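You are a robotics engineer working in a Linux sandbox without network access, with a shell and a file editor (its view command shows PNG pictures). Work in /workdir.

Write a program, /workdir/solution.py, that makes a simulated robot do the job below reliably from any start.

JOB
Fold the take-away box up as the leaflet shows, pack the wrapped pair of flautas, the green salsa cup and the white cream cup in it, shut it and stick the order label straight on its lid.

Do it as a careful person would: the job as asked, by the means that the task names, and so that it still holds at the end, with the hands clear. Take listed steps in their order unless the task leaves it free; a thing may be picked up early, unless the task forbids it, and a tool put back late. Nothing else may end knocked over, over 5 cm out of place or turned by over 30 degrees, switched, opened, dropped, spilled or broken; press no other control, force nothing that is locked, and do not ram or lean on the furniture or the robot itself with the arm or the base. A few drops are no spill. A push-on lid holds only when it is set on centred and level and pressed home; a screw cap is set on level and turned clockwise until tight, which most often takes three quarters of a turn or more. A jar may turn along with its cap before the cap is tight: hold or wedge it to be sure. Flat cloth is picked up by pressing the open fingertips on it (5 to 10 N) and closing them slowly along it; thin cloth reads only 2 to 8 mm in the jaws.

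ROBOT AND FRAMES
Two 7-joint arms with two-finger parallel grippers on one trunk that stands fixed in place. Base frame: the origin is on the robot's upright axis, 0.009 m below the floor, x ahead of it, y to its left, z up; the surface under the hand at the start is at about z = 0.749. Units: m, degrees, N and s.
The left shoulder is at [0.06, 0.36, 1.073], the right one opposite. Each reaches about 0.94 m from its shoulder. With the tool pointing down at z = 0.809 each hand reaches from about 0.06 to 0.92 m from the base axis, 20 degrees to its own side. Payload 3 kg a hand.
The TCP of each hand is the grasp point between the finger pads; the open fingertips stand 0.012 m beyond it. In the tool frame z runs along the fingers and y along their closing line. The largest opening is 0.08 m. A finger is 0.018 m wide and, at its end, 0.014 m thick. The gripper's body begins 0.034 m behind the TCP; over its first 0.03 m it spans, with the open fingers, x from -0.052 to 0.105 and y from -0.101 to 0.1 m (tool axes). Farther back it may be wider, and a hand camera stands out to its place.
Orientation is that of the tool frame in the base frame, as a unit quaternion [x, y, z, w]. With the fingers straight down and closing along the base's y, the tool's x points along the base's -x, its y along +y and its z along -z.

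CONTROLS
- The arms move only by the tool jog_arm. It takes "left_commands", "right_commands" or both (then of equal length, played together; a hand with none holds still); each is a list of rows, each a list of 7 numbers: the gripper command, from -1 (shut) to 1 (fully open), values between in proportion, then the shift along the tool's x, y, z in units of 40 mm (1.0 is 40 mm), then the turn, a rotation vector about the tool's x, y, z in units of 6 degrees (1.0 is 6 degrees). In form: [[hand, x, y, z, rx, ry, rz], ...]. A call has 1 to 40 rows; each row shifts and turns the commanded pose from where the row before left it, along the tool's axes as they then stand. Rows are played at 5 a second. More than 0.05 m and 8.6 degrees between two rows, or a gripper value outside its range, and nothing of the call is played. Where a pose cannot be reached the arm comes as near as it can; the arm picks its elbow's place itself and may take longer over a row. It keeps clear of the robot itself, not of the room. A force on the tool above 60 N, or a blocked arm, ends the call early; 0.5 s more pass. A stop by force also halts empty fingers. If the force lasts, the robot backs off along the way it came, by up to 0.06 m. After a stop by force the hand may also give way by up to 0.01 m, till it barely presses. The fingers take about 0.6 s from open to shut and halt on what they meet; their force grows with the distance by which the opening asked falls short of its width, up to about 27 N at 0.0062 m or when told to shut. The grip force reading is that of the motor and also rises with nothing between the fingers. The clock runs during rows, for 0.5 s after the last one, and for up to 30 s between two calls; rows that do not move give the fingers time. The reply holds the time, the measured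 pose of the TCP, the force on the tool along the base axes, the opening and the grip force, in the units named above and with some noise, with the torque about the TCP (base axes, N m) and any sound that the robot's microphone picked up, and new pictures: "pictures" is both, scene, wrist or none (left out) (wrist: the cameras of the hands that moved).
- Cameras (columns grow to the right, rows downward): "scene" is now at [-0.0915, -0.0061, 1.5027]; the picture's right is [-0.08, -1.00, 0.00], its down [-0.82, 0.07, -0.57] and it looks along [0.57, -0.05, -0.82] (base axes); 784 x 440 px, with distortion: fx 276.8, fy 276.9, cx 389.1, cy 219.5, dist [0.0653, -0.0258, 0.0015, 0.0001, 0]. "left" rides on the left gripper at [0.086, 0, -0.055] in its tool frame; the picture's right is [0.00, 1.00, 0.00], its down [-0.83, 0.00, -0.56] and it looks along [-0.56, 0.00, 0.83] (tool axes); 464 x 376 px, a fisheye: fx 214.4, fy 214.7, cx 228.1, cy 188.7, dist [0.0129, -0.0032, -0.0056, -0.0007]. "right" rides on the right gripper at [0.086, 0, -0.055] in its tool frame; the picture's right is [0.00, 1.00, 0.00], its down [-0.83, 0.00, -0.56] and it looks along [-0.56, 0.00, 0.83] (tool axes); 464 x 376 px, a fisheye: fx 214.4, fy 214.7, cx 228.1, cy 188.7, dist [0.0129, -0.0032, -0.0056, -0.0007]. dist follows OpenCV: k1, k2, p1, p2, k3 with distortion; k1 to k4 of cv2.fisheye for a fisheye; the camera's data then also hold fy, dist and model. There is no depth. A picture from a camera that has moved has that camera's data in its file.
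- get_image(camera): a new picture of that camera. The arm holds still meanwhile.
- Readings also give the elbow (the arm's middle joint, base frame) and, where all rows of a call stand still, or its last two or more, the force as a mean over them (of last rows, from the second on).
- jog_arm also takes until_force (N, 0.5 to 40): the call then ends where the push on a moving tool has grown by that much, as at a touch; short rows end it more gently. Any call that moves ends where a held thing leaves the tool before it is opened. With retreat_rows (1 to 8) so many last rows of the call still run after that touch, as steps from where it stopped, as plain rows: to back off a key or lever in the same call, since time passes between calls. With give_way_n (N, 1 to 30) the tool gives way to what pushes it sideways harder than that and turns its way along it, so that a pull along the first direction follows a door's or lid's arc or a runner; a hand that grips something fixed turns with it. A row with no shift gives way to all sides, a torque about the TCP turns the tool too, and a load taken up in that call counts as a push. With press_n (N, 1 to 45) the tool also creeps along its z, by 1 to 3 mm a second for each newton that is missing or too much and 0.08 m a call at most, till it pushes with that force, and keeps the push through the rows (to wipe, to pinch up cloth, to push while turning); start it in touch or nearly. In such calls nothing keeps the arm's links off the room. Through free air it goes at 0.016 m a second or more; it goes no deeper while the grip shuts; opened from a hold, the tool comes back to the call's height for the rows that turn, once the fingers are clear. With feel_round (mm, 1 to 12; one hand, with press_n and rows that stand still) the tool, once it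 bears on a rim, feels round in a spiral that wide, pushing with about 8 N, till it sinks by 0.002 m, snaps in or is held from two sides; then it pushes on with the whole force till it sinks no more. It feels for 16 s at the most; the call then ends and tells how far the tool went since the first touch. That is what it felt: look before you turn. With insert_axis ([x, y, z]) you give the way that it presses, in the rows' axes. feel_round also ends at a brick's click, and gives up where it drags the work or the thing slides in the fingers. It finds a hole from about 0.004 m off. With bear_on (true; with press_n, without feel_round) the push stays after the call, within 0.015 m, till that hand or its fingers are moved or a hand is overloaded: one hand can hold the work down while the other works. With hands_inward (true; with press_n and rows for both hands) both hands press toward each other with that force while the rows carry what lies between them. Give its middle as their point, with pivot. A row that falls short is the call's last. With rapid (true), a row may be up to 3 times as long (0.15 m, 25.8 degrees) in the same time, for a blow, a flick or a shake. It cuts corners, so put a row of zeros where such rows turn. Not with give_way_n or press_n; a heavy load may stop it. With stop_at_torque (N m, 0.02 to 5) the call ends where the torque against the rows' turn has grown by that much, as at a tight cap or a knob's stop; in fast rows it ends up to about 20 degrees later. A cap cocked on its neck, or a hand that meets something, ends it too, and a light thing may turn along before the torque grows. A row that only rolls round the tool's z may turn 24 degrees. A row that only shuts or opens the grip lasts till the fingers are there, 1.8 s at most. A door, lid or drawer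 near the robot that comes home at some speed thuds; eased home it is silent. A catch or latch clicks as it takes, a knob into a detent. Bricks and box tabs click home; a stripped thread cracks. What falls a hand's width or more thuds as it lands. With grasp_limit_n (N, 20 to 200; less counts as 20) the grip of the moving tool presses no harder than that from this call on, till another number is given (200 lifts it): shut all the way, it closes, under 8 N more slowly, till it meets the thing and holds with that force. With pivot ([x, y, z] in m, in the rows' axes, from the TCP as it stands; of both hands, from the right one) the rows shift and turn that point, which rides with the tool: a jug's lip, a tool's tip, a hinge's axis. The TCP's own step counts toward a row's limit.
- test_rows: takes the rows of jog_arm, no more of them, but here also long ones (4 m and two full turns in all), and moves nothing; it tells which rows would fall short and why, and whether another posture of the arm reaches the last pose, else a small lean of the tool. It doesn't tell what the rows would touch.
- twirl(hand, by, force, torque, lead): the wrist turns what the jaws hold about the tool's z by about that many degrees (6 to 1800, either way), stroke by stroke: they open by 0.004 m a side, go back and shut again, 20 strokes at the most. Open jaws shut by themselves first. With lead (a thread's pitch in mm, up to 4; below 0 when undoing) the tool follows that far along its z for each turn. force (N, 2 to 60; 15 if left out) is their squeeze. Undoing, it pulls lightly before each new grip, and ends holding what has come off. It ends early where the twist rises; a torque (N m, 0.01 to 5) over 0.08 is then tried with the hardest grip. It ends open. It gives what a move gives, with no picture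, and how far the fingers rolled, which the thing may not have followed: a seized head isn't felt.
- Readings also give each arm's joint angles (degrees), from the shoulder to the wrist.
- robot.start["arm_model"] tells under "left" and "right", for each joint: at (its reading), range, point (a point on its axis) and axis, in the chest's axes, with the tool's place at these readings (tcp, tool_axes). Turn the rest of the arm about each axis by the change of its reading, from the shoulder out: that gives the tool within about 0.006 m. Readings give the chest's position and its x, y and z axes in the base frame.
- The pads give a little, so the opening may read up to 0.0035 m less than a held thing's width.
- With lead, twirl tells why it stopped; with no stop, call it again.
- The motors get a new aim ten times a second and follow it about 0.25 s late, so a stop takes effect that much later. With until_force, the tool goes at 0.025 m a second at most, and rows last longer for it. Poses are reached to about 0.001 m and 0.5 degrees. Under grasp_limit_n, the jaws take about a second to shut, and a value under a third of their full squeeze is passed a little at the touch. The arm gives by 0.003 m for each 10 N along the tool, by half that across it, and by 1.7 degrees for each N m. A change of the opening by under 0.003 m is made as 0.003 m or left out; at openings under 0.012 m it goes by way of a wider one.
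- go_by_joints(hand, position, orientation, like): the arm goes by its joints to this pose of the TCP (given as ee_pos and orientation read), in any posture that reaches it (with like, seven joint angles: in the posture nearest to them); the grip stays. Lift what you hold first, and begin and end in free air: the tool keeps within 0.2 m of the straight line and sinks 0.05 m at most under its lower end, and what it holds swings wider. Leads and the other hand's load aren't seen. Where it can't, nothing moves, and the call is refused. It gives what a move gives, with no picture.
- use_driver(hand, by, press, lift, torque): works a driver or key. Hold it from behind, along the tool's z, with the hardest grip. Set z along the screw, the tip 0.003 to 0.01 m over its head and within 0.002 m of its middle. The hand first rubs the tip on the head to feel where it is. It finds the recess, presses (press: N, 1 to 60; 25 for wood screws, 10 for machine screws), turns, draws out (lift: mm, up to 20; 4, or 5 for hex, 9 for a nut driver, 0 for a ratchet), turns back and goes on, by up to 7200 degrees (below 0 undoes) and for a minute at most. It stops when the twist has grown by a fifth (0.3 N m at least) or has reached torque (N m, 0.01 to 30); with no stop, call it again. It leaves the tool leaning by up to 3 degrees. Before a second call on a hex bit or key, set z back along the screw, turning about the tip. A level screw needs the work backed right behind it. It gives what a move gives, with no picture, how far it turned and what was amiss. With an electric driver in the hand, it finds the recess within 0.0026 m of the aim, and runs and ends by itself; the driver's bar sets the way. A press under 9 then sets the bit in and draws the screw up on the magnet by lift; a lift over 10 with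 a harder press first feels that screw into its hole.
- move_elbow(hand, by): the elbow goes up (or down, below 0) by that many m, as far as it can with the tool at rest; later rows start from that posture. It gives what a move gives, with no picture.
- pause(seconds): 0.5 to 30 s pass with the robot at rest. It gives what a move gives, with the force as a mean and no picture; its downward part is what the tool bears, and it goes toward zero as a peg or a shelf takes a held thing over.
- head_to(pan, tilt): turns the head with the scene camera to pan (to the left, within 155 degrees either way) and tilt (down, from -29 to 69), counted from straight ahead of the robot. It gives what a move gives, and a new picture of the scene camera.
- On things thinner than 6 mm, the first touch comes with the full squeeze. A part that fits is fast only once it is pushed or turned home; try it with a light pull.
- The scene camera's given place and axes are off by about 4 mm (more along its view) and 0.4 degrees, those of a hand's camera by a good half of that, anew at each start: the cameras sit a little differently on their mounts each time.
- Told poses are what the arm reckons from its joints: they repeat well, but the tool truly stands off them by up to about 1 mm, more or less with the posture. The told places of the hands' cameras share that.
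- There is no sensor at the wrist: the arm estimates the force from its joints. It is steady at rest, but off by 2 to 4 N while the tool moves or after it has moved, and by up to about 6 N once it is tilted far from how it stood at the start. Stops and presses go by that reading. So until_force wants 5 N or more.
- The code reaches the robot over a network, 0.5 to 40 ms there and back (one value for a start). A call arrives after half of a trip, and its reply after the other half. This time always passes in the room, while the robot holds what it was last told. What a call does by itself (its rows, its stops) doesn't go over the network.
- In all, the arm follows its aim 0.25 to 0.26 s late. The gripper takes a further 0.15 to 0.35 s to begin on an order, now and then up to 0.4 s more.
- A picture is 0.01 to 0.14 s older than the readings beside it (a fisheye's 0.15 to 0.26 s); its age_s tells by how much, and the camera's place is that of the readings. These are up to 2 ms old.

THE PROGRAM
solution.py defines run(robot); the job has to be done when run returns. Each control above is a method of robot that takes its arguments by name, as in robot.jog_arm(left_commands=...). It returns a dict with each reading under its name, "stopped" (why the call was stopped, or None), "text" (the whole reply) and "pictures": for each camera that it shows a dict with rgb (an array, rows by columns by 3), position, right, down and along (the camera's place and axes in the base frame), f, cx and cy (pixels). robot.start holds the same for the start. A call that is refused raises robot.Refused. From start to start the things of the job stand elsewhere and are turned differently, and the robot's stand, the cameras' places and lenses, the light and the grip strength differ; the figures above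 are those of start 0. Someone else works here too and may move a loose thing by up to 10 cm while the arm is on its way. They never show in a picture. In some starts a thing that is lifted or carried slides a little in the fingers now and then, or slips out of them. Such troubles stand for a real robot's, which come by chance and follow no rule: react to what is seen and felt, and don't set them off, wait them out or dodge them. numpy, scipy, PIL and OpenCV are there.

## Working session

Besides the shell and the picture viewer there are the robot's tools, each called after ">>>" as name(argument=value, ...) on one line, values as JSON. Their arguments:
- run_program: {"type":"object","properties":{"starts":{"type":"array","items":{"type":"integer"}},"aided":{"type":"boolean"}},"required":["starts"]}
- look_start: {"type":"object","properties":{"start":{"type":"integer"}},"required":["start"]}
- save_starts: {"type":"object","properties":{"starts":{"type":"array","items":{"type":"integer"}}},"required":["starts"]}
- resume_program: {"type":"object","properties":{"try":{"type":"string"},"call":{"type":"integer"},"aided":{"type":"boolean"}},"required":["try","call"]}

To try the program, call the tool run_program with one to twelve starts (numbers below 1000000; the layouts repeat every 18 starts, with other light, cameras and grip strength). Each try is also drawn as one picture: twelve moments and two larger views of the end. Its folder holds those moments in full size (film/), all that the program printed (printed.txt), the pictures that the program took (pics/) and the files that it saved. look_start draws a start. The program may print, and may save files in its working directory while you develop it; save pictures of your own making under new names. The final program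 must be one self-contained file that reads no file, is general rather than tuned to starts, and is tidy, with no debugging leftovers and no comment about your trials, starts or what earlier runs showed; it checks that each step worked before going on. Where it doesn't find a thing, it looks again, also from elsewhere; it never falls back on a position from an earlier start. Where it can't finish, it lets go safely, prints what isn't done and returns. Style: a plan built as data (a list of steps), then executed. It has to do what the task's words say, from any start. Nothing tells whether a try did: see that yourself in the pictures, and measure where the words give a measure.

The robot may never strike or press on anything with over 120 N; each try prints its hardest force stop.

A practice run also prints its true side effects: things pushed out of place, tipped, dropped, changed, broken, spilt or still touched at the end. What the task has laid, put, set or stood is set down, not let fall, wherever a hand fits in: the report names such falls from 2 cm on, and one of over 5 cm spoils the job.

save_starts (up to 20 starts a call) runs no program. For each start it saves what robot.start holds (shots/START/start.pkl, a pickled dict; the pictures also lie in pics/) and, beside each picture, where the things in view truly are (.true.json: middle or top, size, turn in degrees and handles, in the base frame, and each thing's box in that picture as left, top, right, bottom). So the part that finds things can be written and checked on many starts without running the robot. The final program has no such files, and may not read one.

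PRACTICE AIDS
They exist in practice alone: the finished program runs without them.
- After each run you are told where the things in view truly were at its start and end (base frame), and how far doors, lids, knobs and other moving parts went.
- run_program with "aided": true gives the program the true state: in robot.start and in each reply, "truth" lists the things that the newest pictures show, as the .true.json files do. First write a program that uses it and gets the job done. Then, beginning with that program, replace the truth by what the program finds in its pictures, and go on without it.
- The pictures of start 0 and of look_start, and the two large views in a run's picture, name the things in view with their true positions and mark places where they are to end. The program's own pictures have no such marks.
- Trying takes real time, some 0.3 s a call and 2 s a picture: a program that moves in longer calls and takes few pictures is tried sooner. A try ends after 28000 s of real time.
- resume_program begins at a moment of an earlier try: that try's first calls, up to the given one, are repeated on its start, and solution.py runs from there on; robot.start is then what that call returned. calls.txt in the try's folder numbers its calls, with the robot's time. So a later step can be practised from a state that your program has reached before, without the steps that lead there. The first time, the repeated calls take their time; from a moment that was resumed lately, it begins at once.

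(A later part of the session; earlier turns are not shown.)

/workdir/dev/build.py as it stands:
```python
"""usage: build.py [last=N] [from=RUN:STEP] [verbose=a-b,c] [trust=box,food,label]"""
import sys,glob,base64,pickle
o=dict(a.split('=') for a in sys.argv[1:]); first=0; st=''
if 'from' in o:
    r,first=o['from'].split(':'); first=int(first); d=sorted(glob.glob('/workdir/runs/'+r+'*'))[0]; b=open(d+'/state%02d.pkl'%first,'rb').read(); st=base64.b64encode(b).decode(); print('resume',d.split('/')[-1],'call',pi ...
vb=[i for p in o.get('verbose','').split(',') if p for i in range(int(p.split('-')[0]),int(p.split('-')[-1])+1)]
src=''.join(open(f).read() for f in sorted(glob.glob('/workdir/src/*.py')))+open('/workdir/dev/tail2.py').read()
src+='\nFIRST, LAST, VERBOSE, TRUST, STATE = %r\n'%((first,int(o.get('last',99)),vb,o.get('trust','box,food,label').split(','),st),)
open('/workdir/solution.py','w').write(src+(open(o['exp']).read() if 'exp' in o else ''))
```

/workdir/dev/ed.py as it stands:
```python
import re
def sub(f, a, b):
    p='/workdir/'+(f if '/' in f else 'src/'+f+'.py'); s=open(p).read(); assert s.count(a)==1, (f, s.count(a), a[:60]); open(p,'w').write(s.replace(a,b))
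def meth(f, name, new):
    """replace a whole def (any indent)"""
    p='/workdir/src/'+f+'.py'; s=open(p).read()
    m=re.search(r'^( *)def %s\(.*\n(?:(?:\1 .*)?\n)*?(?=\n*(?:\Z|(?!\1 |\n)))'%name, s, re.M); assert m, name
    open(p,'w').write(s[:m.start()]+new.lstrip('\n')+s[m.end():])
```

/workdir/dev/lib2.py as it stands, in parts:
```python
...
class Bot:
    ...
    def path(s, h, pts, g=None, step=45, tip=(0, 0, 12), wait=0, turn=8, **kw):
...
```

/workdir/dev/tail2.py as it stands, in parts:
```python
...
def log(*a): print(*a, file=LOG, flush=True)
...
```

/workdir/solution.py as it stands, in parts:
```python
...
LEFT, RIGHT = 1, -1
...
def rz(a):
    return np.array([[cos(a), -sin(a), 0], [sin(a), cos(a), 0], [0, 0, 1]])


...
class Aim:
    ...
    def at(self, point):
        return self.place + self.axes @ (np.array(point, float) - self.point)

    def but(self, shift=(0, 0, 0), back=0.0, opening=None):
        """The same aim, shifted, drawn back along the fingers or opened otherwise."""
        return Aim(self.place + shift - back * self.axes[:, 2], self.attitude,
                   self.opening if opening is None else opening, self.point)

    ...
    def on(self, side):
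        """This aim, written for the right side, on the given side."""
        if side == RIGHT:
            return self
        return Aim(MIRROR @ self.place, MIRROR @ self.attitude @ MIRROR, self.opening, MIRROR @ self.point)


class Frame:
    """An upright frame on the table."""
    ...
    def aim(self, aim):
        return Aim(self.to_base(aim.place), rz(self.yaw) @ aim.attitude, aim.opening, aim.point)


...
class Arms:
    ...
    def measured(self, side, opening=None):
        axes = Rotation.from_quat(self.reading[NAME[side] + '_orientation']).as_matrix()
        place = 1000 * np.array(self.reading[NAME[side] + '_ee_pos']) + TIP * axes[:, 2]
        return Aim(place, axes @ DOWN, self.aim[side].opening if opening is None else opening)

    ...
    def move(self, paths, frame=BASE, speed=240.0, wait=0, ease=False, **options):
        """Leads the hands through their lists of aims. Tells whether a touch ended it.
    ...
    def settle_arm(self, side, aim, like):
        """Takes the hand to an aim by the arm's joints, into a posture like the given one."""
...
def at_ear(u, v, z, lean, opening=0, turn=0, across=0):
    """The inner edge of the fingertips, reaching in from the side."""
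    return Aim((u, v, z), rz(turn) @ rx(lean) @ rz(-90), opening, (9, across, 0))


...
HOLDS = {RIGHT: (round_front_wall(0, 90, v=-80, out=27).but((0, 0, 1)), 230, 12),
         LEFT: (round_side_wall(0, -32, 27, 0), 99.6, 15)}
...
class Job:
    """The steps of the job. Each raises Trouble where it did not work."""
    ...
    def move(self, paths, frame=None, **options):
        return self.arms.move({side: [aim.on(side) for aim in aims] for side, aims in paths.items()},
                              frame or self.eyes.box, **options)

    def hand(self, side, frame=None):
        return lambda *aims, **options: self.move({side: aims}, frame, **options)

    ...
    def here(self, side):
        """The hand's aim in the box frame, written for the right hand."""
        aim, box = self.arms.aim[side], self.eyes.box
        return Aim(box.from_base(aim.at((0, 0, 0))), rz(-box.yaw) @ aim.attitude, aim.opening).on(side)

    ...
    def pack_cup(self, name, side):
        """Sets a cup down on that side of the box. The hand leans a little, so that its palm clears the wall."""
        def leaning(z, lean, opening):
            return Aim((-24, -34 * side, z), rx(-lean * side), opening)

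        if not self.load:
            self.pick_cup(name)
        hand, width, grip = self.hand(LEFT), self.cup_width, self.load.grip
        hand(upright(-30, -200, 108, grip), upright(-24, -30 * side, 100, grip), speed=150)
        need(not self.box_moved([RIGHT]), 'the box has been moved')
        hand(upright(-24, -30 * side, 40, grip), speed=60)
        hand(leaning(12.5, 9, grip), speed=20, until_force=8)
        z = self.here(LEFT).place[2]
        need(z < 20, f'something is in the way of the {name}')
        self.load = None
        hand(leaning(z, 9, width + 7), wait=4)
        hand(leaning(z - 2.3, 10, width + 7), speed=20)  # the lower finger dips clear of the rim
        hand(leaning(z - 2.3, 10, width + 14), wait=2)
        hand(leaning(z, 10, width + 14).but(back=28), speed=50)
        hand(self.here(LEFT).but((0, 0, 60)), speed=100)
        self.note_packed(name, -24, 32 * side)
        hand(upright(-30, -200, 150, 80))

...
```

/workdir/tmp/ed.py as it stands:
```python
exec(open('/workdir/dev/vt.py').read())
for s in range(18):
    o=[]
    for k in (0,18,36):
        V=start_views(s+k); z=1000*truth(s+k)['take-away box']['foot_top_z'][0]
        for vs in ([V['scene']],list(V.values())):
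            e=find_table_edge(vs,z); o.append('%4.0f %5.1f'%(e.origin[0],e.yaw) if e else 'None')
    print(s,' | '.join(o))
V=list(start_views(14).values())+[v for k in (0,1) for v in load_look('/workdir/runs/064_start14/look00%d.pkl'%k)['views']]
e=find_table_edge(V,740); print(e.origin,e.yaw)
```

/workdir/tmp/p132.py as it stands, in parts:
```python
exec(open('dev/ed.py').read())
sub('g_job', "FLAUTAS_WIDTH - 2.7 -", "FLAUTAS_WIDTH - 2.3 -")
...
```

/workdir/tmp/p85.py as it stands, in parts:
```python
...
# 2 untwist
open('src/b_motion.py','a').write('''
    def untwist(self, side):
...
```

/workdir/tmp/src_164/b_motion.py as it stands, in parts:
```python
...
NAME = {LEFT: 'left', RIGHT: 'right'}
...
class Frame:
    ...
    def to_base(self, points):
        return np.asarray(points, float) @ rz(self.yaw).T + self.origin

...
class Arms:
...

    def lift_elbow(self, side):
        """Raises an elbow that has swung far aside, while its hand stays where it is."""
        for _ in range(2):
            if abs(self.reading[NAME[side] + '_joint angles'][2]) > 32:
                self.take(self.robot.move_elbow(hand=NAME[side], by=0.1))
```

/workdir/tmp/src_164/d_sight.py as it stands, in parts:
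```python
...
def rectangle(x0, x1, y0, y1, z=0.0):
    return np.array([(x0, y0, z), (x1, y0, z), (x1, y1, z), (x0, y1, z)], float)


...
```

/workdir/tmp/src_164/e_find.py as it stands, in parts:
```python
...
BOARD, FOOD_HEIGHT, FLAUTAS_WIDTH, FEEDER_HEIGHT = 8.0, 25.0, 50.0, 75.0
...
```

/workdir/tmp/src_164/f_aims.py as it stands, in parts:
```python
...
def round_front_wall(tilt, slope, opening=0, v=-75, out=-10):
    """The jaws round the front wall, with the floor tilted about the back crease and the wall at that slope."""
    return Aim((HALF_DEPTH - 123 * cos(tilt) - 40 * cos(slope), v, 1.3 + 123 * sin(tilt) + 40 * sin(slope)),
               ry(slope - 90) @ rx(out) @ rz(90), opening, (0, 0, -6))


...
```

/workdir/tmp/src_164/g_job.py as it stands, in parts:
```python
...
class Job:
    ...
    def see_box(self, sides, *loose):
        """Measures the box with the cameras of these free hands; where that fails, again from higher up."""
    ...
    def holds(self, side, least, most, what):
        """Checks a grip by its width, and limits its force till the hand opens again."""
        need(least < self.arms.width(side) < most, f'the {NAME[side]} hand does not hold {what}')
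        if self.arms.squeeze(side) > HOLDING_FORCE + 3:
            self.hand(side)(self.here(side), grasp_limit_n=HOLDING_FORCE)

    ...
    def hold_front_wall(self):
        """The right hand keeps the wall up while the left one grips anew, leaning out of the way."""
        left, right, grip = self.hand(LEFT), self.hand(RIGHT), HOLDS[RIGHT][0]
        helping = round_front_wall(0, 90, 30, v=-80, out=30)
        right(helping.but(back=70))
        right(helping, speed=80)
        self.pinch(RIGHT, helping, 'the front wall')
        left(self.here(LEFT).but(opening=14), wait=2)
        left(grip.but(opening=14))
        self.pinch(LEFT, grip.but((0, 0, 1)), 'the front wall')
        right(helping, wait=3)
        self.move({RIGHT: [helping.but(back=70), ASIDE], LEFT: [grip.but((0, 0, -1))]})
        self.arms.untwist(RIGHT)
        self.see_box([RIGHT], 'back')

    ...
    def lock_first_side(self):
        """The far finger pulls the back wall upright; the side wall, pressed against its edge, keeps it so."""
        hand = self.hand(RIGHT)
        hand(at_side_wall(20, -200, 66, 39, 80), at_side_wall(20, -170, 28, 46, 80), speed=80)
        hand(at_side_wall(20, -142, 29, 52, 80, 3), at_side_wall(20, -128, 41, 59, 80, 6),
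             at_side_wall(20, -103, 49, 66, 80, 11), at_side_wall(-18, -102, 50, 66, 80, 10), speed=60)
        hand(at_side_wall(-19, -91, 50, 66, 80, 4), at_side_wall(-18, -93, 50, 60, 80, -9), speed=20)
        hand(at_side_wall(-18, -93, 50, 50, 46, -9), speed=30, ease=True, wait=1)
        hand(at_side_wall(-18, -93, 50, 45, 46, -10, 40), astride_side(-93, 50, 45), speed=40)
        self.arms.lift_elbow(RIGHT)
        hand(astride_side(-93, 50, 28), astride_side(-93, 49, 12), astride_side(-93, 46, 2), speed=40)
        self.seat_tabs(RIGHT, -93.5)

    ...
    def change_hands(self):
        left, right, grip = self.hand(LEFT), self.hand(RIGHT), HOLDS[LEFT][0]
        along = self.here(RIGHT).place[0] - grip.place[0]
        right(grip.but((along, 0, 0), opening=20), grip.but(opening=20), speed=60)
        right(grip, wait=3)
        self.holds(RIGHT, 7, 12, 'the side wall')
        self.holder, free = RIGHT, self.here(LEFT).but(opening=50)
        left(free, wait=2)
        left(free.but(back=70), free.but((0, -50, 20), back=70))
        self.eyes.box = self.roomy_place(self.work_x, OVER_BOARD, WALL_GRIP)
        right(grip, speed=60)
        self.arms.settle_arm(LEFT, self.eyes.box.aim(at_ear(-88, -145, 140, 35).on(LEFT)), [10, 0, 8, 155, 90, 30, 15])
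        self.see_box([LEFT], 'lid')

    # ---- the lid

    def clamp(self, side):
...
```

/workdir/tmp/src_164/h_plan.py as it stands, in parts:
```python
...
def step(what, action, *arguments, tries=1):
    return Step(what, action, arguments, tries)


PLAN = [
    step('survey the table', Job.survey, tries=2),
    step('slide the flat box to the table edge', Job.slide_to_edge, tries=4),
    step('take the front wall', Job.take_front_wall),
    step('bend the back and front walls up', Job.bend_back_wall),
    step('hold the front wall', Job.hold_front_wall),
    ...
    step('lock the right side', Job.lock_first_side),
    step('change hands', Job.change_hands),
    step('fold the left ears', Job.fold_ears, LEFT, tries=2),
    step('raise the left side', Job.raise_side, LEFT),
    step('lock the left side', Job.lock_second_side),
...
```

>>> resume_program(try="164_start95", call=326, aided=true)

```text
start 95: the program ran to its end; ended at 497 s after 10 calls; force stops 0; side effects: none; picture: runs/169_start95/film.png
truly, at the start (base frame, m): take-away box middle [0.393, -0.104, 0.746], turned -121.0 degrees; wrapped pair of flautas middle [0.416, 0.273, 0.766], turned 8.0 degrees; take-away box inside top [0.396, -0.106, 0.748], turned -121.0 degrees; green salsa cup middle [0.389, 0.175, 0.766], turned 8.0 degrees; white cream cup middle [0.469, 0.186, 0.766], turned 8.0 degrees; order label middle [0.417, -0.53, 0.82], turned -77.0 degrees; striped tortilla cloth middle [0.602, 0.394, 0.763], its own corners [[0.71, 0.364, 0.749], [0.654, 0.441, 0.752], [0.556, 0.364, 0.752], [0.64, 0.392, 0.767]], 19% lying open; take-away box right lid wing middle [0.495, -0.294, 0.746], turned to 0.0 degrees (shut 90.0, open 0.0); take-away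 box tuck flap middle [0.626, -0.244, 0.746], turned to -0.0 degrees (shut 90.0, open 0.0); take-away box lid middle [0.551, -0.199, 0.746], turned to -0.0 degrees (shut 90.0, open 0.0); take-away box right back ear middle [0.408, -0.256, 0.746], turned to 0.0 degrees (shut 90.0, open 0.0); label feeder middle [0.443, -0.524, 0.782], turned -77.0 degrees; pink prep board middle [0.423, 0.22, 0.749], turned 8.0 degrees; take-away box back wall middle [0.473, -0.152, 0.746], turned to -0.0 degrees (shut 90.0, open 0.0); take-away box left inner wall middle [0.495, 0.067, 0.746], turned to 0.0 degrees (shut 90.0, open 0.0); take-away box left wall top middle [0.477, 0.037, 0.746], turned to 0.0 degrees (shut 90.0, open 0.0)
truly, at the end (base frame, m): take-away box middle [0.447, -0.099, 0.746], turned -89.0 degrees; wrapped pair of flautas middle [0.481, -0.101, 0.761], turned -89.0 degrees; green salsa cup middle [0.419, -0.14, 0.761], turned 36.0 degrees; white cream cup middle [0.469, 0.186, 0.766], turned 8.0 degrees; order label middle [0.417, -0.53, 0.82], turned -77.0 degrees; take-away box front wall middle [0.385, -0.099, 0.778], turned to 89.5 degrees (shut 90.0, open 0.0); take-away box right inner wall middle [0.448, -0.19, 0.779], turned to 91.1 degrees (shut 90.0, open 0.0); take-away box right outer wall middle [0.448, -0.197, 0.778], turned to 89.6 degrees (shut 90.0, open 0.0); take-away box right wall top middle [0.448, -0.194, 0.809], turned to 88.2 degrees (shut 90.0, open 0.0); take-away box back wall middle [0.509, -0.098, 0.778], turned to 89.6 degrees (shut 90.0, open 0.0); take-away box left inner wall middle [0.446, -0.007, 0.778], turned to 90.4 degrees (shut 90.0, open 0.0); take-away box left wall top middle [0.446, -0.003, 0.809], turned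 to 89.0 degrees (shut 90.0, open 0.0); take-away box left outer wall middle [0.446, 0.0, 0.778], turned to 89.6 degrees (shut 90.0, open 0.0); take-away box lid middle [0.56, -0.097, 0.84], turned to -58.6 degrees (shut 90.0, open 0.0); take-away box right lid wing middle [0.55, -0.187, 0.861], turned to 84.9 degrees (shut 90.0, open 0.0); take-away box left lid wing middle [0.548, -0.009, 0.861], turned to 86.0 degrees (shut 90.0, open 0.0)
truly, parts that move: take-away box right lid wing turns from 90 (shut) to 0 (open) degrees: 0 at the start, 0 to 85 on the way, 84.9 at the end; take-away box tuck flap turns from 90 (shut) to 0 (open) degrees: -0 at the start, -0 to -0 on the way, -0 at the end; take-away box lid turns from 90 (shut) to 0 (open) degrees: -0 at the start, -58.8 to -0 on the way, -58.6 at the end; take-away box right back ear turns from 90 (shut) to 0 (open) degrees: 0 at the start, 0 to 0 on the way, 0 at the end; take-away box back wall turns from 90 (shut) to 0 (open) degrees: -0 at the start, -0 to 89.6 on the way, 89.6 at the end; take-away box left inner wall turns from 90 (shut) to 0 (open) degrees: 0 at the start, 0 to 90.4 on the way, 90.4 at the end; take-away box left wall top turns from 90 (shut) to 0 (open) degrees: 0 at the start, 0 to 89 on the way, 89 at the end; take-away box front wall turns from 90 (shut) to 0 (open) degrees: 89.5 at the start, 89.5 to 89.5 on the way, 89.5 at the end
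start 490.8 [ 424.4 -137.   756.4] ([0.422, -0.145, 0.765], 12) None -0.006135977804660797
up6 491.5 [ 424.4 -135.5  760.8] ([0.422, -0.144, 0.768], 17) None -0.08981090784072876
up14 492.3 [ 424.6 -133.6  769.1] ([0.419, -0.143, 0.775], 21) None 0.12233419716358185
up6 496.0 [ 424.4 -135.5  761.2] ([0.419, -0.14, 0.761], 0) None -0.08710528165102005
up14 497.2 [ 424.6 -133.8  769.2] ([0.419, -0.14, 0.761], 0) None -0.08076111972332001
```

```bash
cd /workdir && python - <<'EOF'
exec(open('dev/ed.py').read())
sub('g_job',"""        hand(leaning(z, 10, width + 14).but(back=28), speed=50)
""","""        hand(leaning(z, 10, width + 14).but(back=5), wait=40)  # a rim that still hangs on a finger gets time to slide off
        hand(leaning(z, 10, width + 14).but(back=28), speed=10)
""")
EOF
for r in 129_start24 129_start36 129_start38 129_start39 129_start42 129_start43 129_start44 129_start45 129_start46 129_start47 129_start48 129_start49 130_start37 130_start41 130_start50 130_start51 130_start52 130_start53; do python dev/jl.py $r 8 | grep " l\[" | tail -1 | cut -c1-90 | tr '\n' ' '; awk '/^== 8 /{f=1} /^== 9 /{f=0} f&&/by joints/{print}' runs/$r/log.txt; done
cat src/*.py > solution.py; cat >> solution.py <<'EOF'

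def frame_from(job, side, aim):
    m = job.arms.measured(side); a = aim.on(side)
    R = m.attitude @ a.attitude.T; yaw = np.degrees(np.arctan2(R[1, 0], R[0, 0]))
    return Frame(*(m.at(a.point) - rz(yaw) @ a.place), yaw)
def run(robot):
    job = Job(robot); A = job.arms; E = job.eyes; E.box = frame_from(job, RIGHT, HOLDS[LEFT][0]); A.aim[RIGHT].opening = 0
    def show(w): print(w, A.reading['t'], job.here(LEFT).place.round(), A.reading['left_joint angles'], A.reading['right_joint angles'])
    show('start'); goal = E.box.aim(at_ear(-88, -145, 140, 35).on(LEFT)); like = [10, 0, 8, 155, 90, 30, 15]
    for shift in ((0, 0, 0), (0, 0, 0), (0, 0, 0), (0, 40, 40), (0, 40, 40)):
        if any(shift): A.move({LEFT: [A.aim[LEFT].but(shift)]})
        try: A.settle_arm(LEFT, goal, like); show('ok'); break
        except robot.Refused as e: show(e)
EOF
```

```text
8 t187 L[-62 159 118] l[-20 21 65 150 24 3 -74]      by joints left [48 9 8 141 89 18 60] None
8 t178 L[-62 159 118] l[8 6 37 150 67 18 -110]      by joints left [42 5 10 146 89 20 58] None
8 t181 L[-62 158 118] l[32 -3 0 159 69 24 -123]      by joints left [33 -5 6 158 85 27 50] None
8 t186 L[-62 159 118] l[-51 18 85 158 38 7 -95]      by joints left [44 6 7 146 91 21 55] None
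8 t179 L[-63 159 118] l[22 5 21 151 72 18 -115]      by joints left [36 4 13 149 91 21 54] None
8 t178 L[-64 158 118] l[-30 23 68 151 19 4 -75]      by joints left [45 8 6 142 86 20 60] None
```

>>> resume_program(try="164_start94", call=115)

```text
start 94: the program ran to its end; ended at 183 s after 1 calls; force stops 0; side effects: none; picture: runs/170_start94/film.png
truly, at the start (base frame, m): take-away box middle [0.425, -0.015, 0.746], turned -76.0 degrees; wrapped pair of flautas middle [0.558, 0.384, 0.766], turned -82.0 degrees; take-away box inside top [0.429, -0.014, 0.747], turned -76.0 degrees; green salsa cup middle [0.46, 0.411, 0.765], turned -82.0 degrees; white cream cup middle [0.471, 0.332, 0.765], turned -82.0 degrees; order label middle [0.485, -0.372, 0.819], turned -89.0 degrees; pink prep board middle [0.505, 0.377, 0.748], turned -82.0 degrees; take-away box left inner wall middle [0.377, 0.178, 0.746], turned to 0.0 degrees (shut 90.0, open 0.0); take-away box right outer wall middle [0.456, -0.142, 0.746], turned to 0.0 degrees (shut 90.0, open 0.0); take-away box right wall top middle [0.465, -0.175, 0.746], turned to 0.0 degrees (shut 90.0, open 0.0); take-away box right back ear middle [0.543, -0.112, 0.746], turned to 0.0 degrees (shut 90.0, open 0.0); take-away box left back ear middle [0.485, 0.126, 0.746], turned to 0.0 degrees (shut 90.0, open 0.0); take-away box left lid wing middle [0.579, 0.136, 0.746], turned to 0.0 degrees (shut 90.0, open 0.0); take-away box right inner wall middle [0.473, -0.209, 0.746], turned to 0.0 degrees (shut 90.0, open 0.0); take-away box left wall top middle [0.386, 0.145, 0.746], turned to 0.0 degrees (shut 90.0, open 0.0); striped tortilla cloth middle [0.731, 0.521, 0.762],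 its own corners [[0.833, 0.476, 0.748], [0.788, 0.56, 0.751], [0.68, 0.497, 0.752], [0.768, 0.514, 0.767]], 19% lying open
truly, at the end (base frame, m): take-away box middle [0.449, -0.018, 0.746], turned -90.0 degrees; wrapped pair of flautas middle [0.558, 0.384, 0.766], turned -82.0 degrees; take-away box inside top [0.453, -0.018, 0.747], turned -90.0 degrees; green salsa cup middle [0.46, 0.411, 0.765], turned -82.0 degrees; white cream cup middle [0.471, 0.332, 0.765], turned -82.0 degrees; order label middle [0.485, -0.372, 0.819], turned -89.0 degrees; take-away box right front ear middle [0.414, -0.114, 0.776], turned to 89.5 degrees (shut 90.0, open 0.0); take-away box right outer wall middle [0.449, -0.117, 0.777], turned to 89.6 degrees (shut 90.0, open 0.0); take-away box right inner wall middle [0.449, -0.11, 0.778], turned to 90.1 degrees (shut 90.0, open 0.0); take-away box right wall top middle [0.449, -0.114, 0.809], turned to 89.2 degrees (shut 90.0, open 0.0); take-away box right back ear middle [0.483, -0.114, 0.776], turned to 89.5 degrees (shut 90.0, open 0.0); take-away box front wall middle [0.387, -0.018, 0.777], turned to 89.2 degrees (shut 90.0, open 0.0); take-away box left front ear middle [0.387, 0.104, 0.776], turned to 0.0 degrees (shut 90.0, open 0.0); take-away box right lid wing middle [0.513, -0.129, 0.869], turned to -0.2 degrees (shut 90.0, open 0.0); take-away box back wall middle [0.511, -0.018, 0.777], turned to 88.8 degrees (shut 90.0, open 0.0); take-away box lid middle [0.513, -0.018, 0.869], turned to 0.0 degrees (shut 90.0, open 0.0)
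truly, parts that move: take-away box left inner wall turns from 90 (shut) to 0 (open) degrees: 0 at the start, 0 to 4.4 on the way, 1.2 at the end; take-away box right outer wall turns from 90 (shut) to 0 (open) degrees: 0 at the start, 0 to 90.7 on the way, 89.6 at the end; take-away box right wall top turns from 90 (shut) to 0 (open) degrees: 0 at the start, 0 to 99.4 on the way, 89.2 at the end; take-away box right back ear turns from 90 (shut) to 0 (open) degrees: 0 at the start, 0 to 128 on the way, 89.5 at the end; take-away box left back ear turns from 90 (shut) to 0 (open) degrees: 0 at the start, 0 to 0.1 on the way, 0.1 at the end; take-away box left lid wing turns from 90 (shut) to 0 (open) degrees: 0 at the start, 0 to 0.1 on the way, 0.1 at the end; take-away box right inner wall turns from 90 (shut) to 0 (open) degrees: 0 at the start, 0 to 111.9 on the way, 90.1 at the end; take-away box left wall top turns from 90 (shut) to 0 (open) degrees: 0 at the start, 0 to 5 on the way, 1.2 at the end
start 178.1 [ -61. -209.  119.] [89.9, -74.2, -99.2, 159.7, -80.0, 47.8, -28.0] [62.6, 21.1, -22.1, 146.8, 31.0, 15.3, 11.8]
ok 182.8 [ -88. -152.  135.] [-7.1, -11.2, 39.2, 162.1, 83.5, 36.2, 48.0] [62.6, 21.1, -22.1, 146.8, 31.0, 15.3, 11.8]
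```

```bash
cd /workdir && cat > tmp/lj.py <<'EOF'
import sys,glob,re,numpy as np,os
def moves(d):
    J=iter(open(d+'/joints.txt')); s=0
    for l in open(d+'/log.txt'):
        if l.startswith('=='): s=int(l.split()[1])
        if re.match(r' t\d',l):
            for c,p in re.findall(r' ([LR])(\[[^]]*\])(?: d\[[^]]*\])? w[\d.]+',l):
                j=next(J); yield s,c,p,np.round(eval(j[j.rindex('['):])).astype(int).tolist(), np.round(eval(j[j.index('['):j.index(']')+1])).astype(int).tolist()
for d in sorted(sum([glob.glob('runs/'+a+'*') for a in sys.argv[1:]],[])):
    if not os.path.exists(d+'/joints.txt'): continue
    M=[m for m in moves(d) if m[1]=='L']
    a=[m for m in M if m[0]==3]; b=[m for m in M if m[0]==4]; c=[m for m in M if m[0]==8]
    if a and b: print(d[5:],int(d.split('start')[1])%18,a[-1][4][:2],*[str(x[-1][3]).replace(',','') for x in (a,b,c) if x])
EOF
python tmp/lj.py 095 10 11 12 13 163; grep -n "HOLDS =" -A2 src/f_aims.py
```

```text
095_start54 0 [352, 7] [86 23 -31 139 11 30 -44] [29 21 24 141 100 9 -139]
095_start55 1 [389, -89] [60 32 -5 118 -5 39 -30] [13 37 38 136 16 -6 -65]
095_start56 2 [388, -130] [58 34 -1 111 -7 43 -27] [20 37 34 131 12 -3 -58]
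095_start57 3 [388, 70] [68 21 -22 143 3 25 -46] [-4 28 46 143 94 2 -147]
095_start58 4 [389, 110] [134 -78 -101 141 -90 84 3] [111 -82 -114 150 -102 45 -11]
095_start59 5 [383, -45] [76 29 -22 126 9 35 -42] [18 30 37 134 76 0 -119]
095_start60 6 [375, 56] [48 20 -3 142 -14 25 -32] [-16 36 47 155 0 -12 -69]
095_start61 7 [413, -63] [65 32 -13 120 1 38 -38] [11 36 39 135 35 -4 -85]
095_start62 8 [388, 32] [51 20 -5 138 -10 30 -34] [-15 33 53 151 24 -8 -83]
095_start63 9 [389, 79] [149 -48 -112 139 -71 57 1] [130 -60 -119 146 -96 22 0]
095_start64 10 [390, 7] [74 26 -24 134 7 30 -44] [3 32 46 138 82 -3 -132]
112_start26 8 [389, 31] [50 20 -4 138 -11 30 -34] [-15 34 53 152 21 -8 -81]
112_start30 12 [437, 94] [72 26 -31 139 13 26 -60] [19 23 16 141 82 16 -137]
112_start31 13 [393, 141] [92 22 -48 150 24 23 -69] [45 15 -13 151 93 25 -146]
112_start32 14 [389, 63] [86 25 -37 142 19 27 -57] [39 19 3 144 95 19 -140]
112_start33 15 [390, 14] [61 24 -12 135 -4 29 -37] [-9 37 52 147 34 -10 -92]
112_start34 16 [389, -24] [81 30 -28 129 15 34 -48] [26 28 26 134 86 6 -128]
112_start35 17 [402, -55] [55 29 -3 122 -8 37 -31] [6 36 40 139 13 -6 -67]
112_start54 0 [353, 8] [84 22 -30 139 10 30 -44] [29 21 23 141 99 9 -138]
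112_start55 1 [389, -89] [62 32 -6 118 -4 39 -31] [14 37 38 136 19 -6 -68]
112_start57 3 [389, 70] [75 22 -29 143 8 25 -50] [4 25 38 143 91 6 -143]
112_start63 9 [389, 79] [93 25 -45 144 24 28 -62] [52 17 -11 146 96 23 -141]
112_start65 11 [389, 56] [95 28 -45 140 28 30 -62] [56 19 -12 143 97 23 -138]
116_start18 0 [354, 7] [85 23 -31 138 12 30 -46] [33 20 19 141 97 11 -136]
116_start19 1 [389, -86] [64 32 -10 118 -1 39 -33] [13 37 39 136 26 -6 -74]
116_start20 2 [389, -130] [60 35 -3 110 -6 43 -28] [20 37 34 131 14 -3 -59]
116_start21 3 [389, 70] [70 21 -24 143 3 24 -46] [1 26 41 143 92 5 -145]
116_start22 4 [389, 110] [133 -80 -101 141 -92 85 3] [112 -82 -114 149 -102 45 -11]
116_start23 5 [389, -46] [68 28 -15 126 2 35 -37] [7 35 45 139 47 -6 -96]
116_start24 6 [376, 56] [47 20 -3 142 -15 25 -31] [-15 35 46 155 -2 -13 -67]
116_start25 7 [415, -64] [63 32 -12 119 -1 38 -37] [12 36 38 134 36 -2 -86]
116_start26 8 [389, 31] [50 20 -4 138 -11 29 -34] [-15 34 53 151 20 -9 -81]
116_start27 9 [389, 81] [70 19 -26 145 2 25 -46] [7 20 34 146 90 10 -141]
116_start28 10 [390, 5] [71 25 -21 134 4 30 -42] [-5 37 53 141 66 -9 -120]
116_start31 13 [395, 143] [85 20 -44 151 18 22 -64] [39 14 -7 151 92 24 -146]
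117_start20 2 [389, -130] [61 35 -4 111 -4 43 -29] [21 37 33 131 17 -3 -62]
117_start24 6 [376, 57] [46 20 -2 142 -15 26 -32] [-16 35 47 155 0 -12 -69]
117_start34 16 [389, -24] [81 30 -28 129 14 33 -47] [21 29 31 134 86 4 -129]
117_start57 3 [388, 70] [70 21 -24 143 4 25 -47] [-1 27 43 143 91 3 -144]
117_start60 6 [376, 57] [46 20 -1 142 -16 25 -31] [-16 35 46 155 -2 -12 -67]
117_start63 9 [388, 79] [92 24 -44 144 22 27 -61] [48 17 -7 146 96 22 -140]
118_start20 2 [389, -130] [60 34 -3 111 -6 43 -28] [21 37 33 131 14 -3 -60]
118_start24 6 [376, 56] [48 20 -3 143 -16 25 -30] [-15 35 46 155 -1 -12 -67]
118_start26 8 [390, 31] [52 20 -6 138 -10 30 -34] [-14 34 54 151 28 -9 -87]
118_start29 11 [389, 56] [95 28 -45 140 26 30 -62] [53 19 -10 143 96 21 -137]
118_start34 16 [389, -23] [81 30 -28 129 15 33 -48] [25 28 27 134 86 6 -129]
118_start36 0 [355, 7] [87 24 -32 138 14 30 -47] [36 20 16 141 98 11 -136]
118_start37 1 [389, -88] [63 31 -8 119 -3 38 -32] [14 36 38 136 24 -6 -72]
118_start40 4 [389, 111] [69 17 -27 148 1 23 -49] [12 18 25 148 90 15 -144]
118_start41 5 [389, -45] [74 29 -21 126 7 35 -41] [14 32 40 135 68 -1 -113]
118_start57 3 [388, 70] [70 21 -24 143 4 25 -47] [1 26 41 143 93 5 -145]
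118_start60 6 [375, 56] [46 20 -2 142 -15 26 -31] [-16 36 46 155 -2 -12 -67]
118_start63 9 [388, 80] [92 24 -44 144 22 28 -61] [51 17 -10 146 95 22 -140]
129_start24 6 [376, 56] [48 20 -3 143 -16 25 -30] [-16 35 46 155 -1 -12 -66]
129_start36 0 [355, 7] [84 23 -30 138 11 30 -44] [27 22 26 140 100 8 -140]
129_start38 2 [388, -130] [64 35 -6 110 -2 43 -30] [23 36 33 130 26 -2 -68]
129_start39 3 [389, 69] [67 20 -22 143 0 24 -44] [-21 38 60 149 60 -10 -121]
129_start42 6 [376, 55] [42 20 2 142 -18 26 -29] [-14 35 44 155 -7 -13 -61]
129_start43 7 [411, -62] [70 32 -18 120 5 37 -41] [13 35 38 134 47 -2 -95]
129_start44 8 [389, 31] [54 20 -7 138 -8 30 -35] [-14 34 55 150 33 -8 -91]
129_start45 9 [388, 80] [70 18 -25 145 1 26 -46] [6 20 35 146 90 9 -140]
129_start46 10 [391, 5] [74 26 -23 134 6 30 -44] [4 32 45 138 81 -2 -131]
129_start47 11 [390, 56] [92 27 -43 140 25 29 -61] [52 19 -8 143 96 21 -138]
129_start48 12 [440, 96] [70 25 -30 139 11 25 -58] [11 24 23 141 79 14 -136]
129_start49 13 [396, 142] [93 24 -49 150 28 23 -71] [48 15 -16 150 92 26 -145]
130_start37 1 [389, -88] [63 32 -8 119 -2 38 -32] [15 36 38 136 22 -7 -69] [-20 21 65 150 24 3 -74]
130_start41 5 [389, -45] [74 29 -21 126 8 35 -41] [12 32 41 135 69 -2 -115] [8 6 37 150 67 18 -110]
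130_start50 14 [389, 63] [86 25 -38 141 20 28 -58] [38 19 5 144 96 18 -140] [32 -3 0 159 69 24 -123]
130_start51 15 [391, 12] [62 24 -14 135 -3 29 -37] [-8 37 51 147 35 -10 -92] [-51 18 85 158 38 7 -95]
130_start52 16 [389, -26] [82 31 -29 128 16 34 -48] [28 28 25 134 88 6 -129] [22 5 21 151 72 18 -115]
130_start53 17 [407, -54] [55 29 -4 122 -8 36 -32] [6 37 40 138 14 -6 -68] [-30 23 68 151 19 4 -75]
134_start74 2 [389, -131] [64 35 -7 111 -3 43 -30] [22 37 33 130 22 -3 -66] [-1 18 52 143 36 6 -78]
163_start89 17 [408, -55] [59 30 -7 122 -4 36 -35] [7 36 40 138 23 -4 -76]
146:HOLDS = {RIGHT: (round_front_wall(0, 90, v=-80, out=27).but((0, 0, 1)), 230, 12),
147-         LEFT: (round_side_wall(0, -32, 27, 0), 99.6, 15)}
```

View /workdir/runs/164_start94/film.png

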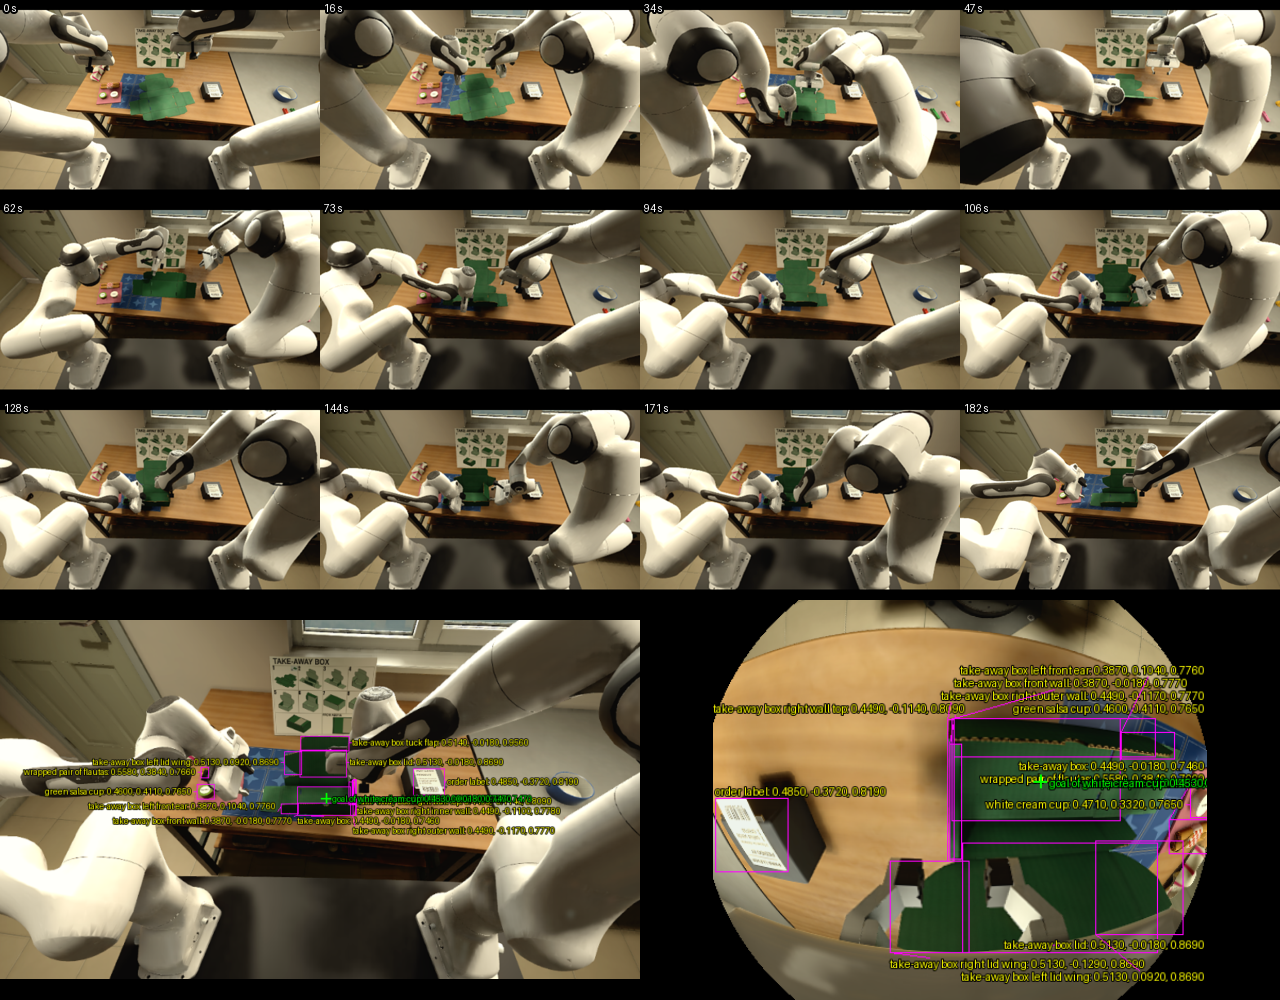

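```bash
cd /workdir && python - <<'EOF'
exec(open('dev/ed.py').read())
sub('b_motion',"""    def lift_elbow(self, side):
        \"\"\"Raises an elbow that has swung far aside, while its hand stays where it is.\"\"\"
        for _ in range(2):
            if abs(self.reading[NAME[side] + '_joint angles'][2]) > 32:
""","""    def lift_elbow(self, side, twist):
        \"\"\"Raises an elbow that has swung aside by more than that twist of the upper arm. The hand stays where it is.\"\"\"
        for _ in range(3):
            if abs(self.reading[NAME[side] + '_joint angles'][2]) > twist:
""")
sub('g_job',"self.arms.lift_elbow(RIGHT)","self.arms.lift_elbow(RIGHT, 32)")
sub('g_job',"""        helping = round_front_wall(0, 90, 30, v=-80, out=30)
""","""        helping = round_front_wall(0, 90, 30, v=-80, out=30)
        self.arms.lift_elbow(LEFT, 65)
""")
sub('g_job',"""        right(grip, speed=60)
        self.arms.settle_arm(""","""        right(grip, speed=60)
        self.holds(RIGHT, 7, 12, 'the side wall')

    def turn_left_arm(self):
        \"\"\"Brings the free arm into the posture in which it reaches in from the side.\"\"\"
        self.arms.settle_arm(""")
sub('h_plan',"""    step('change hands', Job.change_hands),
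""","""    step('change hands', Job.change_hands),
    step('turn the left arm', Job.turn_left_arm, tries=4),
""")
EOF
sed -n 42,52p runs/164_start94/calls.txt | tr '\n' ';'
cat > tmp/exp94.py <<'EOF'

def frame_from(job, side, aim):
    m = job.arms.measured(side); a = aim.on(side)
    R = m.attitude @ a.attitude.T; yaw = np.degrees(np.arctan2(R[1, 0], R[0, 0]))
    return Frame(*(m.at(a.point) - rz(yaw) @ a.place), yaw)
def setup(job):
    job.eyes.box = frame_from(job, LEFT, round_front_wall(0, 90).but((0, 0, 4))); job.holder = LEFT; job.arms.aim[LEFT].opening = 0
    log('frame', job.eyes.box.origin, job.eyes.box.yaw, job.arms.reading['left_joint angles']); z = job.eyes.box.origin[2]
    assert abs(job.eyes.box.yaw) < 3 and abs(z - 745) < 3
    job.eyes.board = Frame(505, 377, z + BOARD, -82).to_base(rectangle(-90, 90, -95, 95)); job.eyes.label = Frame(485, -372, z + FEEDER_HEIGHT, 1); job.work_x = 450
    job.eyes.creases.update(front=90, back=60); job.see_box([RIGHT], 'back')
PLAN[3] = step('setup', setup); FIRST = 3
EOF
python dev/build.py last=10 trust= exp=tmp/exp94.py
```

```text
42 55.8 s jog_arm;43 56.9 s jog_arm;44 59.0 s jog_arm;45 61.1 s jog_arm;46 62.4 s jog_arm;47 65.5 s jog_arm;48 68.2 s jog_arm;49 70.8 s jog_arm;50 73.4 s jog_arm;51 74.1 s jog_arm;52 75.1 s pause;
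```

>>> resume_program(try="164_start94", call=51, aided=true)

```text
start 94: the program ran to its end; ended at 211 s after 84 calls; force stops 0; side effects: order box right side is still touched; order box right inner is still touched; picture: runs/171_start94/film.png
truly, at the start (base frame, m): take-away box middle [0.425, -0.015, 0.746], turned -76.0 degrees; wrapped pair of flautas middle [0.558, 0.384, 0.766], turned -82.0 degrees; take-away box inside top [0.429, -0.014, 0.747], turned -76.0 degrees; green salsa cup middle [0.46, 0.411, 0.765], turned -82.0 degrees; white cream cup middle [0.471, 0.332, 0.765], turned -82.0 degrees; order label middle [0.485, -0.372, 0.819], turned -89.0 degrees; pink prep board middle [0.505, 0.377, 0.748], turned -82.0 degrees; take-away box left inner wall middle [0.377, 0.178, 0.746], turned to 0.0 degrees (shut 90.0, open 0.0); take-away box right outer wall middle [0.456, -0.142, 0.746], turned to 0.0 degrees (shut 90.0, open 0.0); take-away box right wall top middle [0.465, -0.175, 0.746], turned to 0.0 degrees (shut 90.0, open 0.0); take-away box right back ear middle [0.543, -0.112, 0.746], turned to 0.0 degrees (shut 90.0, open 0.0); take-away box left back ear middle [0.485, 0.126, 0.746], turned to 0.0 degrees (shut 90.0, open 0.0); take-away box left lid wing middle [0.579, 0.136, 0.746], turned to 0.0 degrees (shut 90.0, open 0.0); take-away box right inner wall middle [0.473, -0.209, 0.746], turned to 0.0 degrees (shut 90.0, open 0.0); take-away box left wall top middle [0.386, 0.145, 0.746], turned to 0.0 degrees (shut 90.0, open 0.0); striped tortilla cloth middle [0.731, 0.521, 0.762], its own corners [[0.833, 0.476, 0.748], [0.788, 0.56, 0.751], [0.68, 0.497, 0.752], [0.768, 0.514, 0.767]],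 19% lying open
truly, at the end (base frame, m): take-away box middle [0.45, -0.019, 0.747], turned -90.0 degrees; wrapped pair of flautas middle [0.558, 0.384, 0.766], turned -82.0 degrees; take-away box inside top [0.454, -0.019, 0.749], turned -90.0 degrees; green salsa cup middle [0.46, 0.411, 0.765], turned -82.0 degrees; white cream cup middle [0.471, 0.332, 0.765], turned -82.0 degrees; order label middle [0.485, -0.372, 0.819], turned -89.0 degrees; take-away box right front ear middle [0.415, -0.114, 0.779], turned to 89.6 degrees (shut 90.0, open 0.0); take-away box right inner wall middle [0.45, -0.111, 0.779], turned to 89.2 degrees (shut 90.0, open 0.0); take-away box right outer wall middle [0.45, -0.118, 0.779], turned to 89.9 degrees (shut 90.0, open 0.0); take-away box right wall top middle [0.451, -0.114, 0.81], turned to 91.3 degrees (shut 90.0, open 0.0); take-away box front wall middle [0.388, -0.019, 0.78], turned to 88.9 degrees (shut 90.0, open 0.0); take-away box right lid wing middle [0.519, -0.13, 0.869], turned to -0.1 degrees (shut 90.0, open 0.0); take-away box back wall middle [0.513, -0.02, 0.777], turned to 88.0 degrees (shut 90.0, open 0.0); take-away box left lid wing middle [0.521, 0.091, 0.869], turned to -1.4 degrees (shut 90.0, open 0.0); take-away box lid middle [0.52, -0.02, 0.868], turned to -1.3 degrees (shut 90.0, open 0.0); take-away box left inner wall middle [0.451, 0.18, 0.749], turned to 1.2 degrees (shut 90.0, open 0.0)
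truly, parts that move: take-away box left inner wall turns from 90 (shut) to 0 (open) degrees: 0 at the start, 0 to 4.5 on the way, 1.2 at the end; take-away box right outer wall turns from 90 (shut) to 0 (open) degrees: 0 at the start, 0 to 90.9 on the way, 89.9 at the end; take-away box right wall top turns from 90 (shut) to 0 (open) degrees: 0 at the start, 0 to 99 on the way, 91.3 at the end; take-away box right back ear turns from 90 (shut) to 0 (open) degrees: 0 at the start, 0 to 127.9 on the way, 89.6 at the end; take-away box left back ear turns from 90 (shut) to 0 (open) degrees: 0 at the start, 0 to 136.4 on the way, 75.1 at the end; take-away box left lid wing turns from 90 (shut) to 0 (open) degrees: 0 at the start, -3.4 to 0.1 on the way, -1.4 at the end; take-away box right inner wall turns from 90 (shut) to 0 (open) degrees: 0 at the start, 0 to 111 on the way, 89.2 at the end; take-away box left wall top turns from 90 (shut) to 0 (open) degrees: 0 at the start, 0 to 4.9 on the way, 1.2 at the end
```

```bash
cd /workdir && grep "frame\|by joints\|^==\|TROUBLE" runs/171_start94/log.txt | cut -c1-150; python dev/jl.py 171 4 | grep " l\[" | cut -c1-110;  python dev/jl.py 171 8 | cut -c1-110; cat src/*.py > solution.py; rm -rf tmp/src_172; cp -r src tmp/src_172
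```

```text
== 3 setup @0
frame [449.9  34.2 744. ] -3.4543518651734806e-15 [133.5, -77.3, -101.3, 141.1, -90.0, 83.0, 3.3]
== 4 hold the front wall @2
== 5 fold the right ears @19
== 6 raise the right side @31
== 7 lock the right side @42
== 8 change hands @61
== 9 turn the left arm @68
   by joints left [-7 -11 39 162 84 36 48] None
== 10 fold the left ears @71
   by joints left [18 -10 2 157 47 33 -19] None
4 t89 L[-61 79 39] l[162 -27 -130 144 -54 37 -11] arms:25(w7/w5) joint:2(l1) 
4 t90 L[-62 80 42] l[137 -45 -130 148 -86 5 -6]  
4 t92 L[-62 80 43] l[136 -46 -129 148 -87 6 -5]  
4 t93 L[-62 80 43] l[136 -46 -129 148 -87 6 -6]  
4 t94 L[-61 77 38] l[136 -46 -129 148 -87 6 -6]  
4 t99 R[-20 -205 170] L[-62 80 41] r[28 -10 -6 156 46 32 -17] l[136 -46 -130 148 -89 6 -4]  
8 t176 R[-32 -95 27] r[67 24 -22 141 28 19 20] arms:47(block/body) 
8 t178 R[-32 -95 27] r[67 24 -22 141 28 19 20] arms:47(block/body) 
8 t179 R[-32 -95 27] r[67 24 -22 141 28 19 20] arms:47(block/body) 
8 t181 L[-61 76 36] l[134 -48 -127 148 -89 9 -5] arms:45(block/body) 
8 t182 L[-61 158 118] l[93 -50 -98 162 -61 25 -38] joint:12(l4) 
8 t183 R[-32 -95 27] r[62 21 -22 147 28 16 14] joint:12(l4) 
8 t184 R[-32 -95 27] r[62 21 -22 147 28 15 14] joint:12(l4) 
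```

```bash
cd /workdir && for r in 116_start22 095_start63 118_start40 118_start63 129_start49; do echo $r; python dev/jl.py $r 1 | tail -1 | cut -c1-130;  python dev/jl.py $r 2 3 | grep " l\[" | sed 's/ r\[[^]]*\]//; s/ R\[[^]]*\]//' | awk '!s[$3$4$5]++' | head -9 | cut -c1-100; done
```

```text
116_start22
1 t28 L[136 137 130] R[136 -137 130] l[28 17 -1 126 1 37 -68] r[40 12 -17 135 7 34 -68]  
2 t34 L[-130 75 31] l[62 17 -18 155 -43 2 -6]  
2 t36 L[-123 75 1] l[65 25 -22 152 -45 -3 -3]  
2 t39 L[-76 75 125] l[144 26 -92 157 -41 12 4]  
2 t40 L[-34 75 133] l[138 28 -86 155 -41 10 5]  
2 t45 L[-31 76 128] l[137 28 -86 155 -41 10 5]  
3 t55 L[29 75 163] l[154 -26 -112 127 -32 60 -32] joint:10(l1) 
3 t60 L[129 75 152] l[164 -58 -115 91 -40 93 -38] joint:0(l1) 
3 t63 L[170 75 121] l[164 -88 -91 76 -68 114 -32] joint:-0(l1) SHORT
3 t69 L[-24 75 141] l[141 -67 -90 151 -109 92 24]  
095_start63
1 t35 L[136 137 130] R[136 -137 130] l[26 15 0 129 0 36 -60] r[29 14 -6 130 3 36 -72]  
2 t40 L[-130 75 31] l[56 16 -12 153 -49 6 6]  
2 t43 L[-123 75 1] l[59 23 -15 150 -52 1 10]  
2 t46 L[-76 75 125] l[128 -2 -76 151 -70 40 28]  
2 t46 L[-34 75 133] l[128 8 -78 151 -64 30 25]  
2 t50 L[-31 76 128] l[128 8 -77 151 -64 30 24]  
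3 t59 L[29 75 163] l[148 -29 -107 128 -34 61 -24]  
3 t64 L[129 75 152] l[162 -51 -118 96 -32 87 -37] joint:2(l1) 
3 t70 L[170 75 121] l[164 -67 -114 80 -43 98 -36] joint:-0(l1) 
3 t76 L[-24 75 141] l[145 -24 -94 148 -85 58 32]  
118_start40
1 t29 L[136 137 130] R[136 -137 130] l[21 18 6 125 -3 38 -65] r[42 12 -20 135 7 33 -69]  
2 t34 L[-130 75 31] l[54 17 -12 153 -53 4 2]  
2 t36 L[-123 75 1] l[58 24 -18 150 -59 -1 7]  
2 t39 L[-76 75 125] l[87 -1 -38 152 -75 34 26]  
2 t40 L[-34 75 133] l[86 3 -38 150 -76 32 27]  
3 t57 L[29 75 163] l[80 14 -41 128 6 54 -59]  
3 t63 L[129 75 152] l[60 39 -34 93 21 84 -78]  
3 t69 L[170 75 121] l[51 50 -30 76 23 92 -79]  
3 t75 L[-24 75 141] l[135 21 -87 153 -54 15 12]  
3 t78 L[-62 75 45] l[75 18 -25 146 1 24 -44]  
118_start63
1 t36 L[136 137 130] R[136 -137 130] l[26 14 0 130 0 36 -60] r[28 14 -5 130 2 36 -72]  
2 t41 L[-130 75 31] l[55 16 -9 153 -46 7 4]  
2 t44 L[-123 75 1] l[58 23 -14 150 -51 2 9]  
2 t47 L[-76 75 125] l[117 0 -64 150 -67 39 27]  
2 t48 L[-34 75 133] l[116 6 -64 150 -65 34 26]  
2 t52 L[-31 76 128] l[116 6 -64 150 -65 34 26]  
3 t60 L[29 75 163] l[96 17 -58 129 14 55 -59]  
3 t66 L[129 75 152] l[67 40 -44 96 28 85 -77] arms:50(w7/w5) 
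3 t72 L[170 75 121] l[57 50 -41 82 32 92 -79]  
3 t77 L[-24 75 141] l[143 40 -81 155 12 14 -29]  
129_start49
1 t35 L[-81 157 130] R[81 -157 130] l[56 -5 -19 154 -18 39 -38] r[24 12 -1 132 -17 42 -54]  
2 t40 L[-130 75 31] l[72 20 -23 153 -4 3 -35]  
2 t43 L[-123 75 1] l[66 26 -18 150 -3 -1 -36]  
2 t45 L[-76 75 125] l[137 40 -79 153 12 11 -35]  
2 t46 L[-34 75 133] l[132 40 -75 152 12 9 -34]  
3 t57 L[6 75 163] l[97 23 -60 126 20 57 -66]  
3 t63 L[106 75 152] l[65 44 -45 90 30 88 -80]  
3 t69 L[147 75 121] l[55 56 -42 74 33 96 -82]  
3 t75 L[-46 75 141] l[138 43 -77 153 23 12 -41]  
3 t77 L[-62 75 45] l[96 29 -46 140 29 31 -63]  
```

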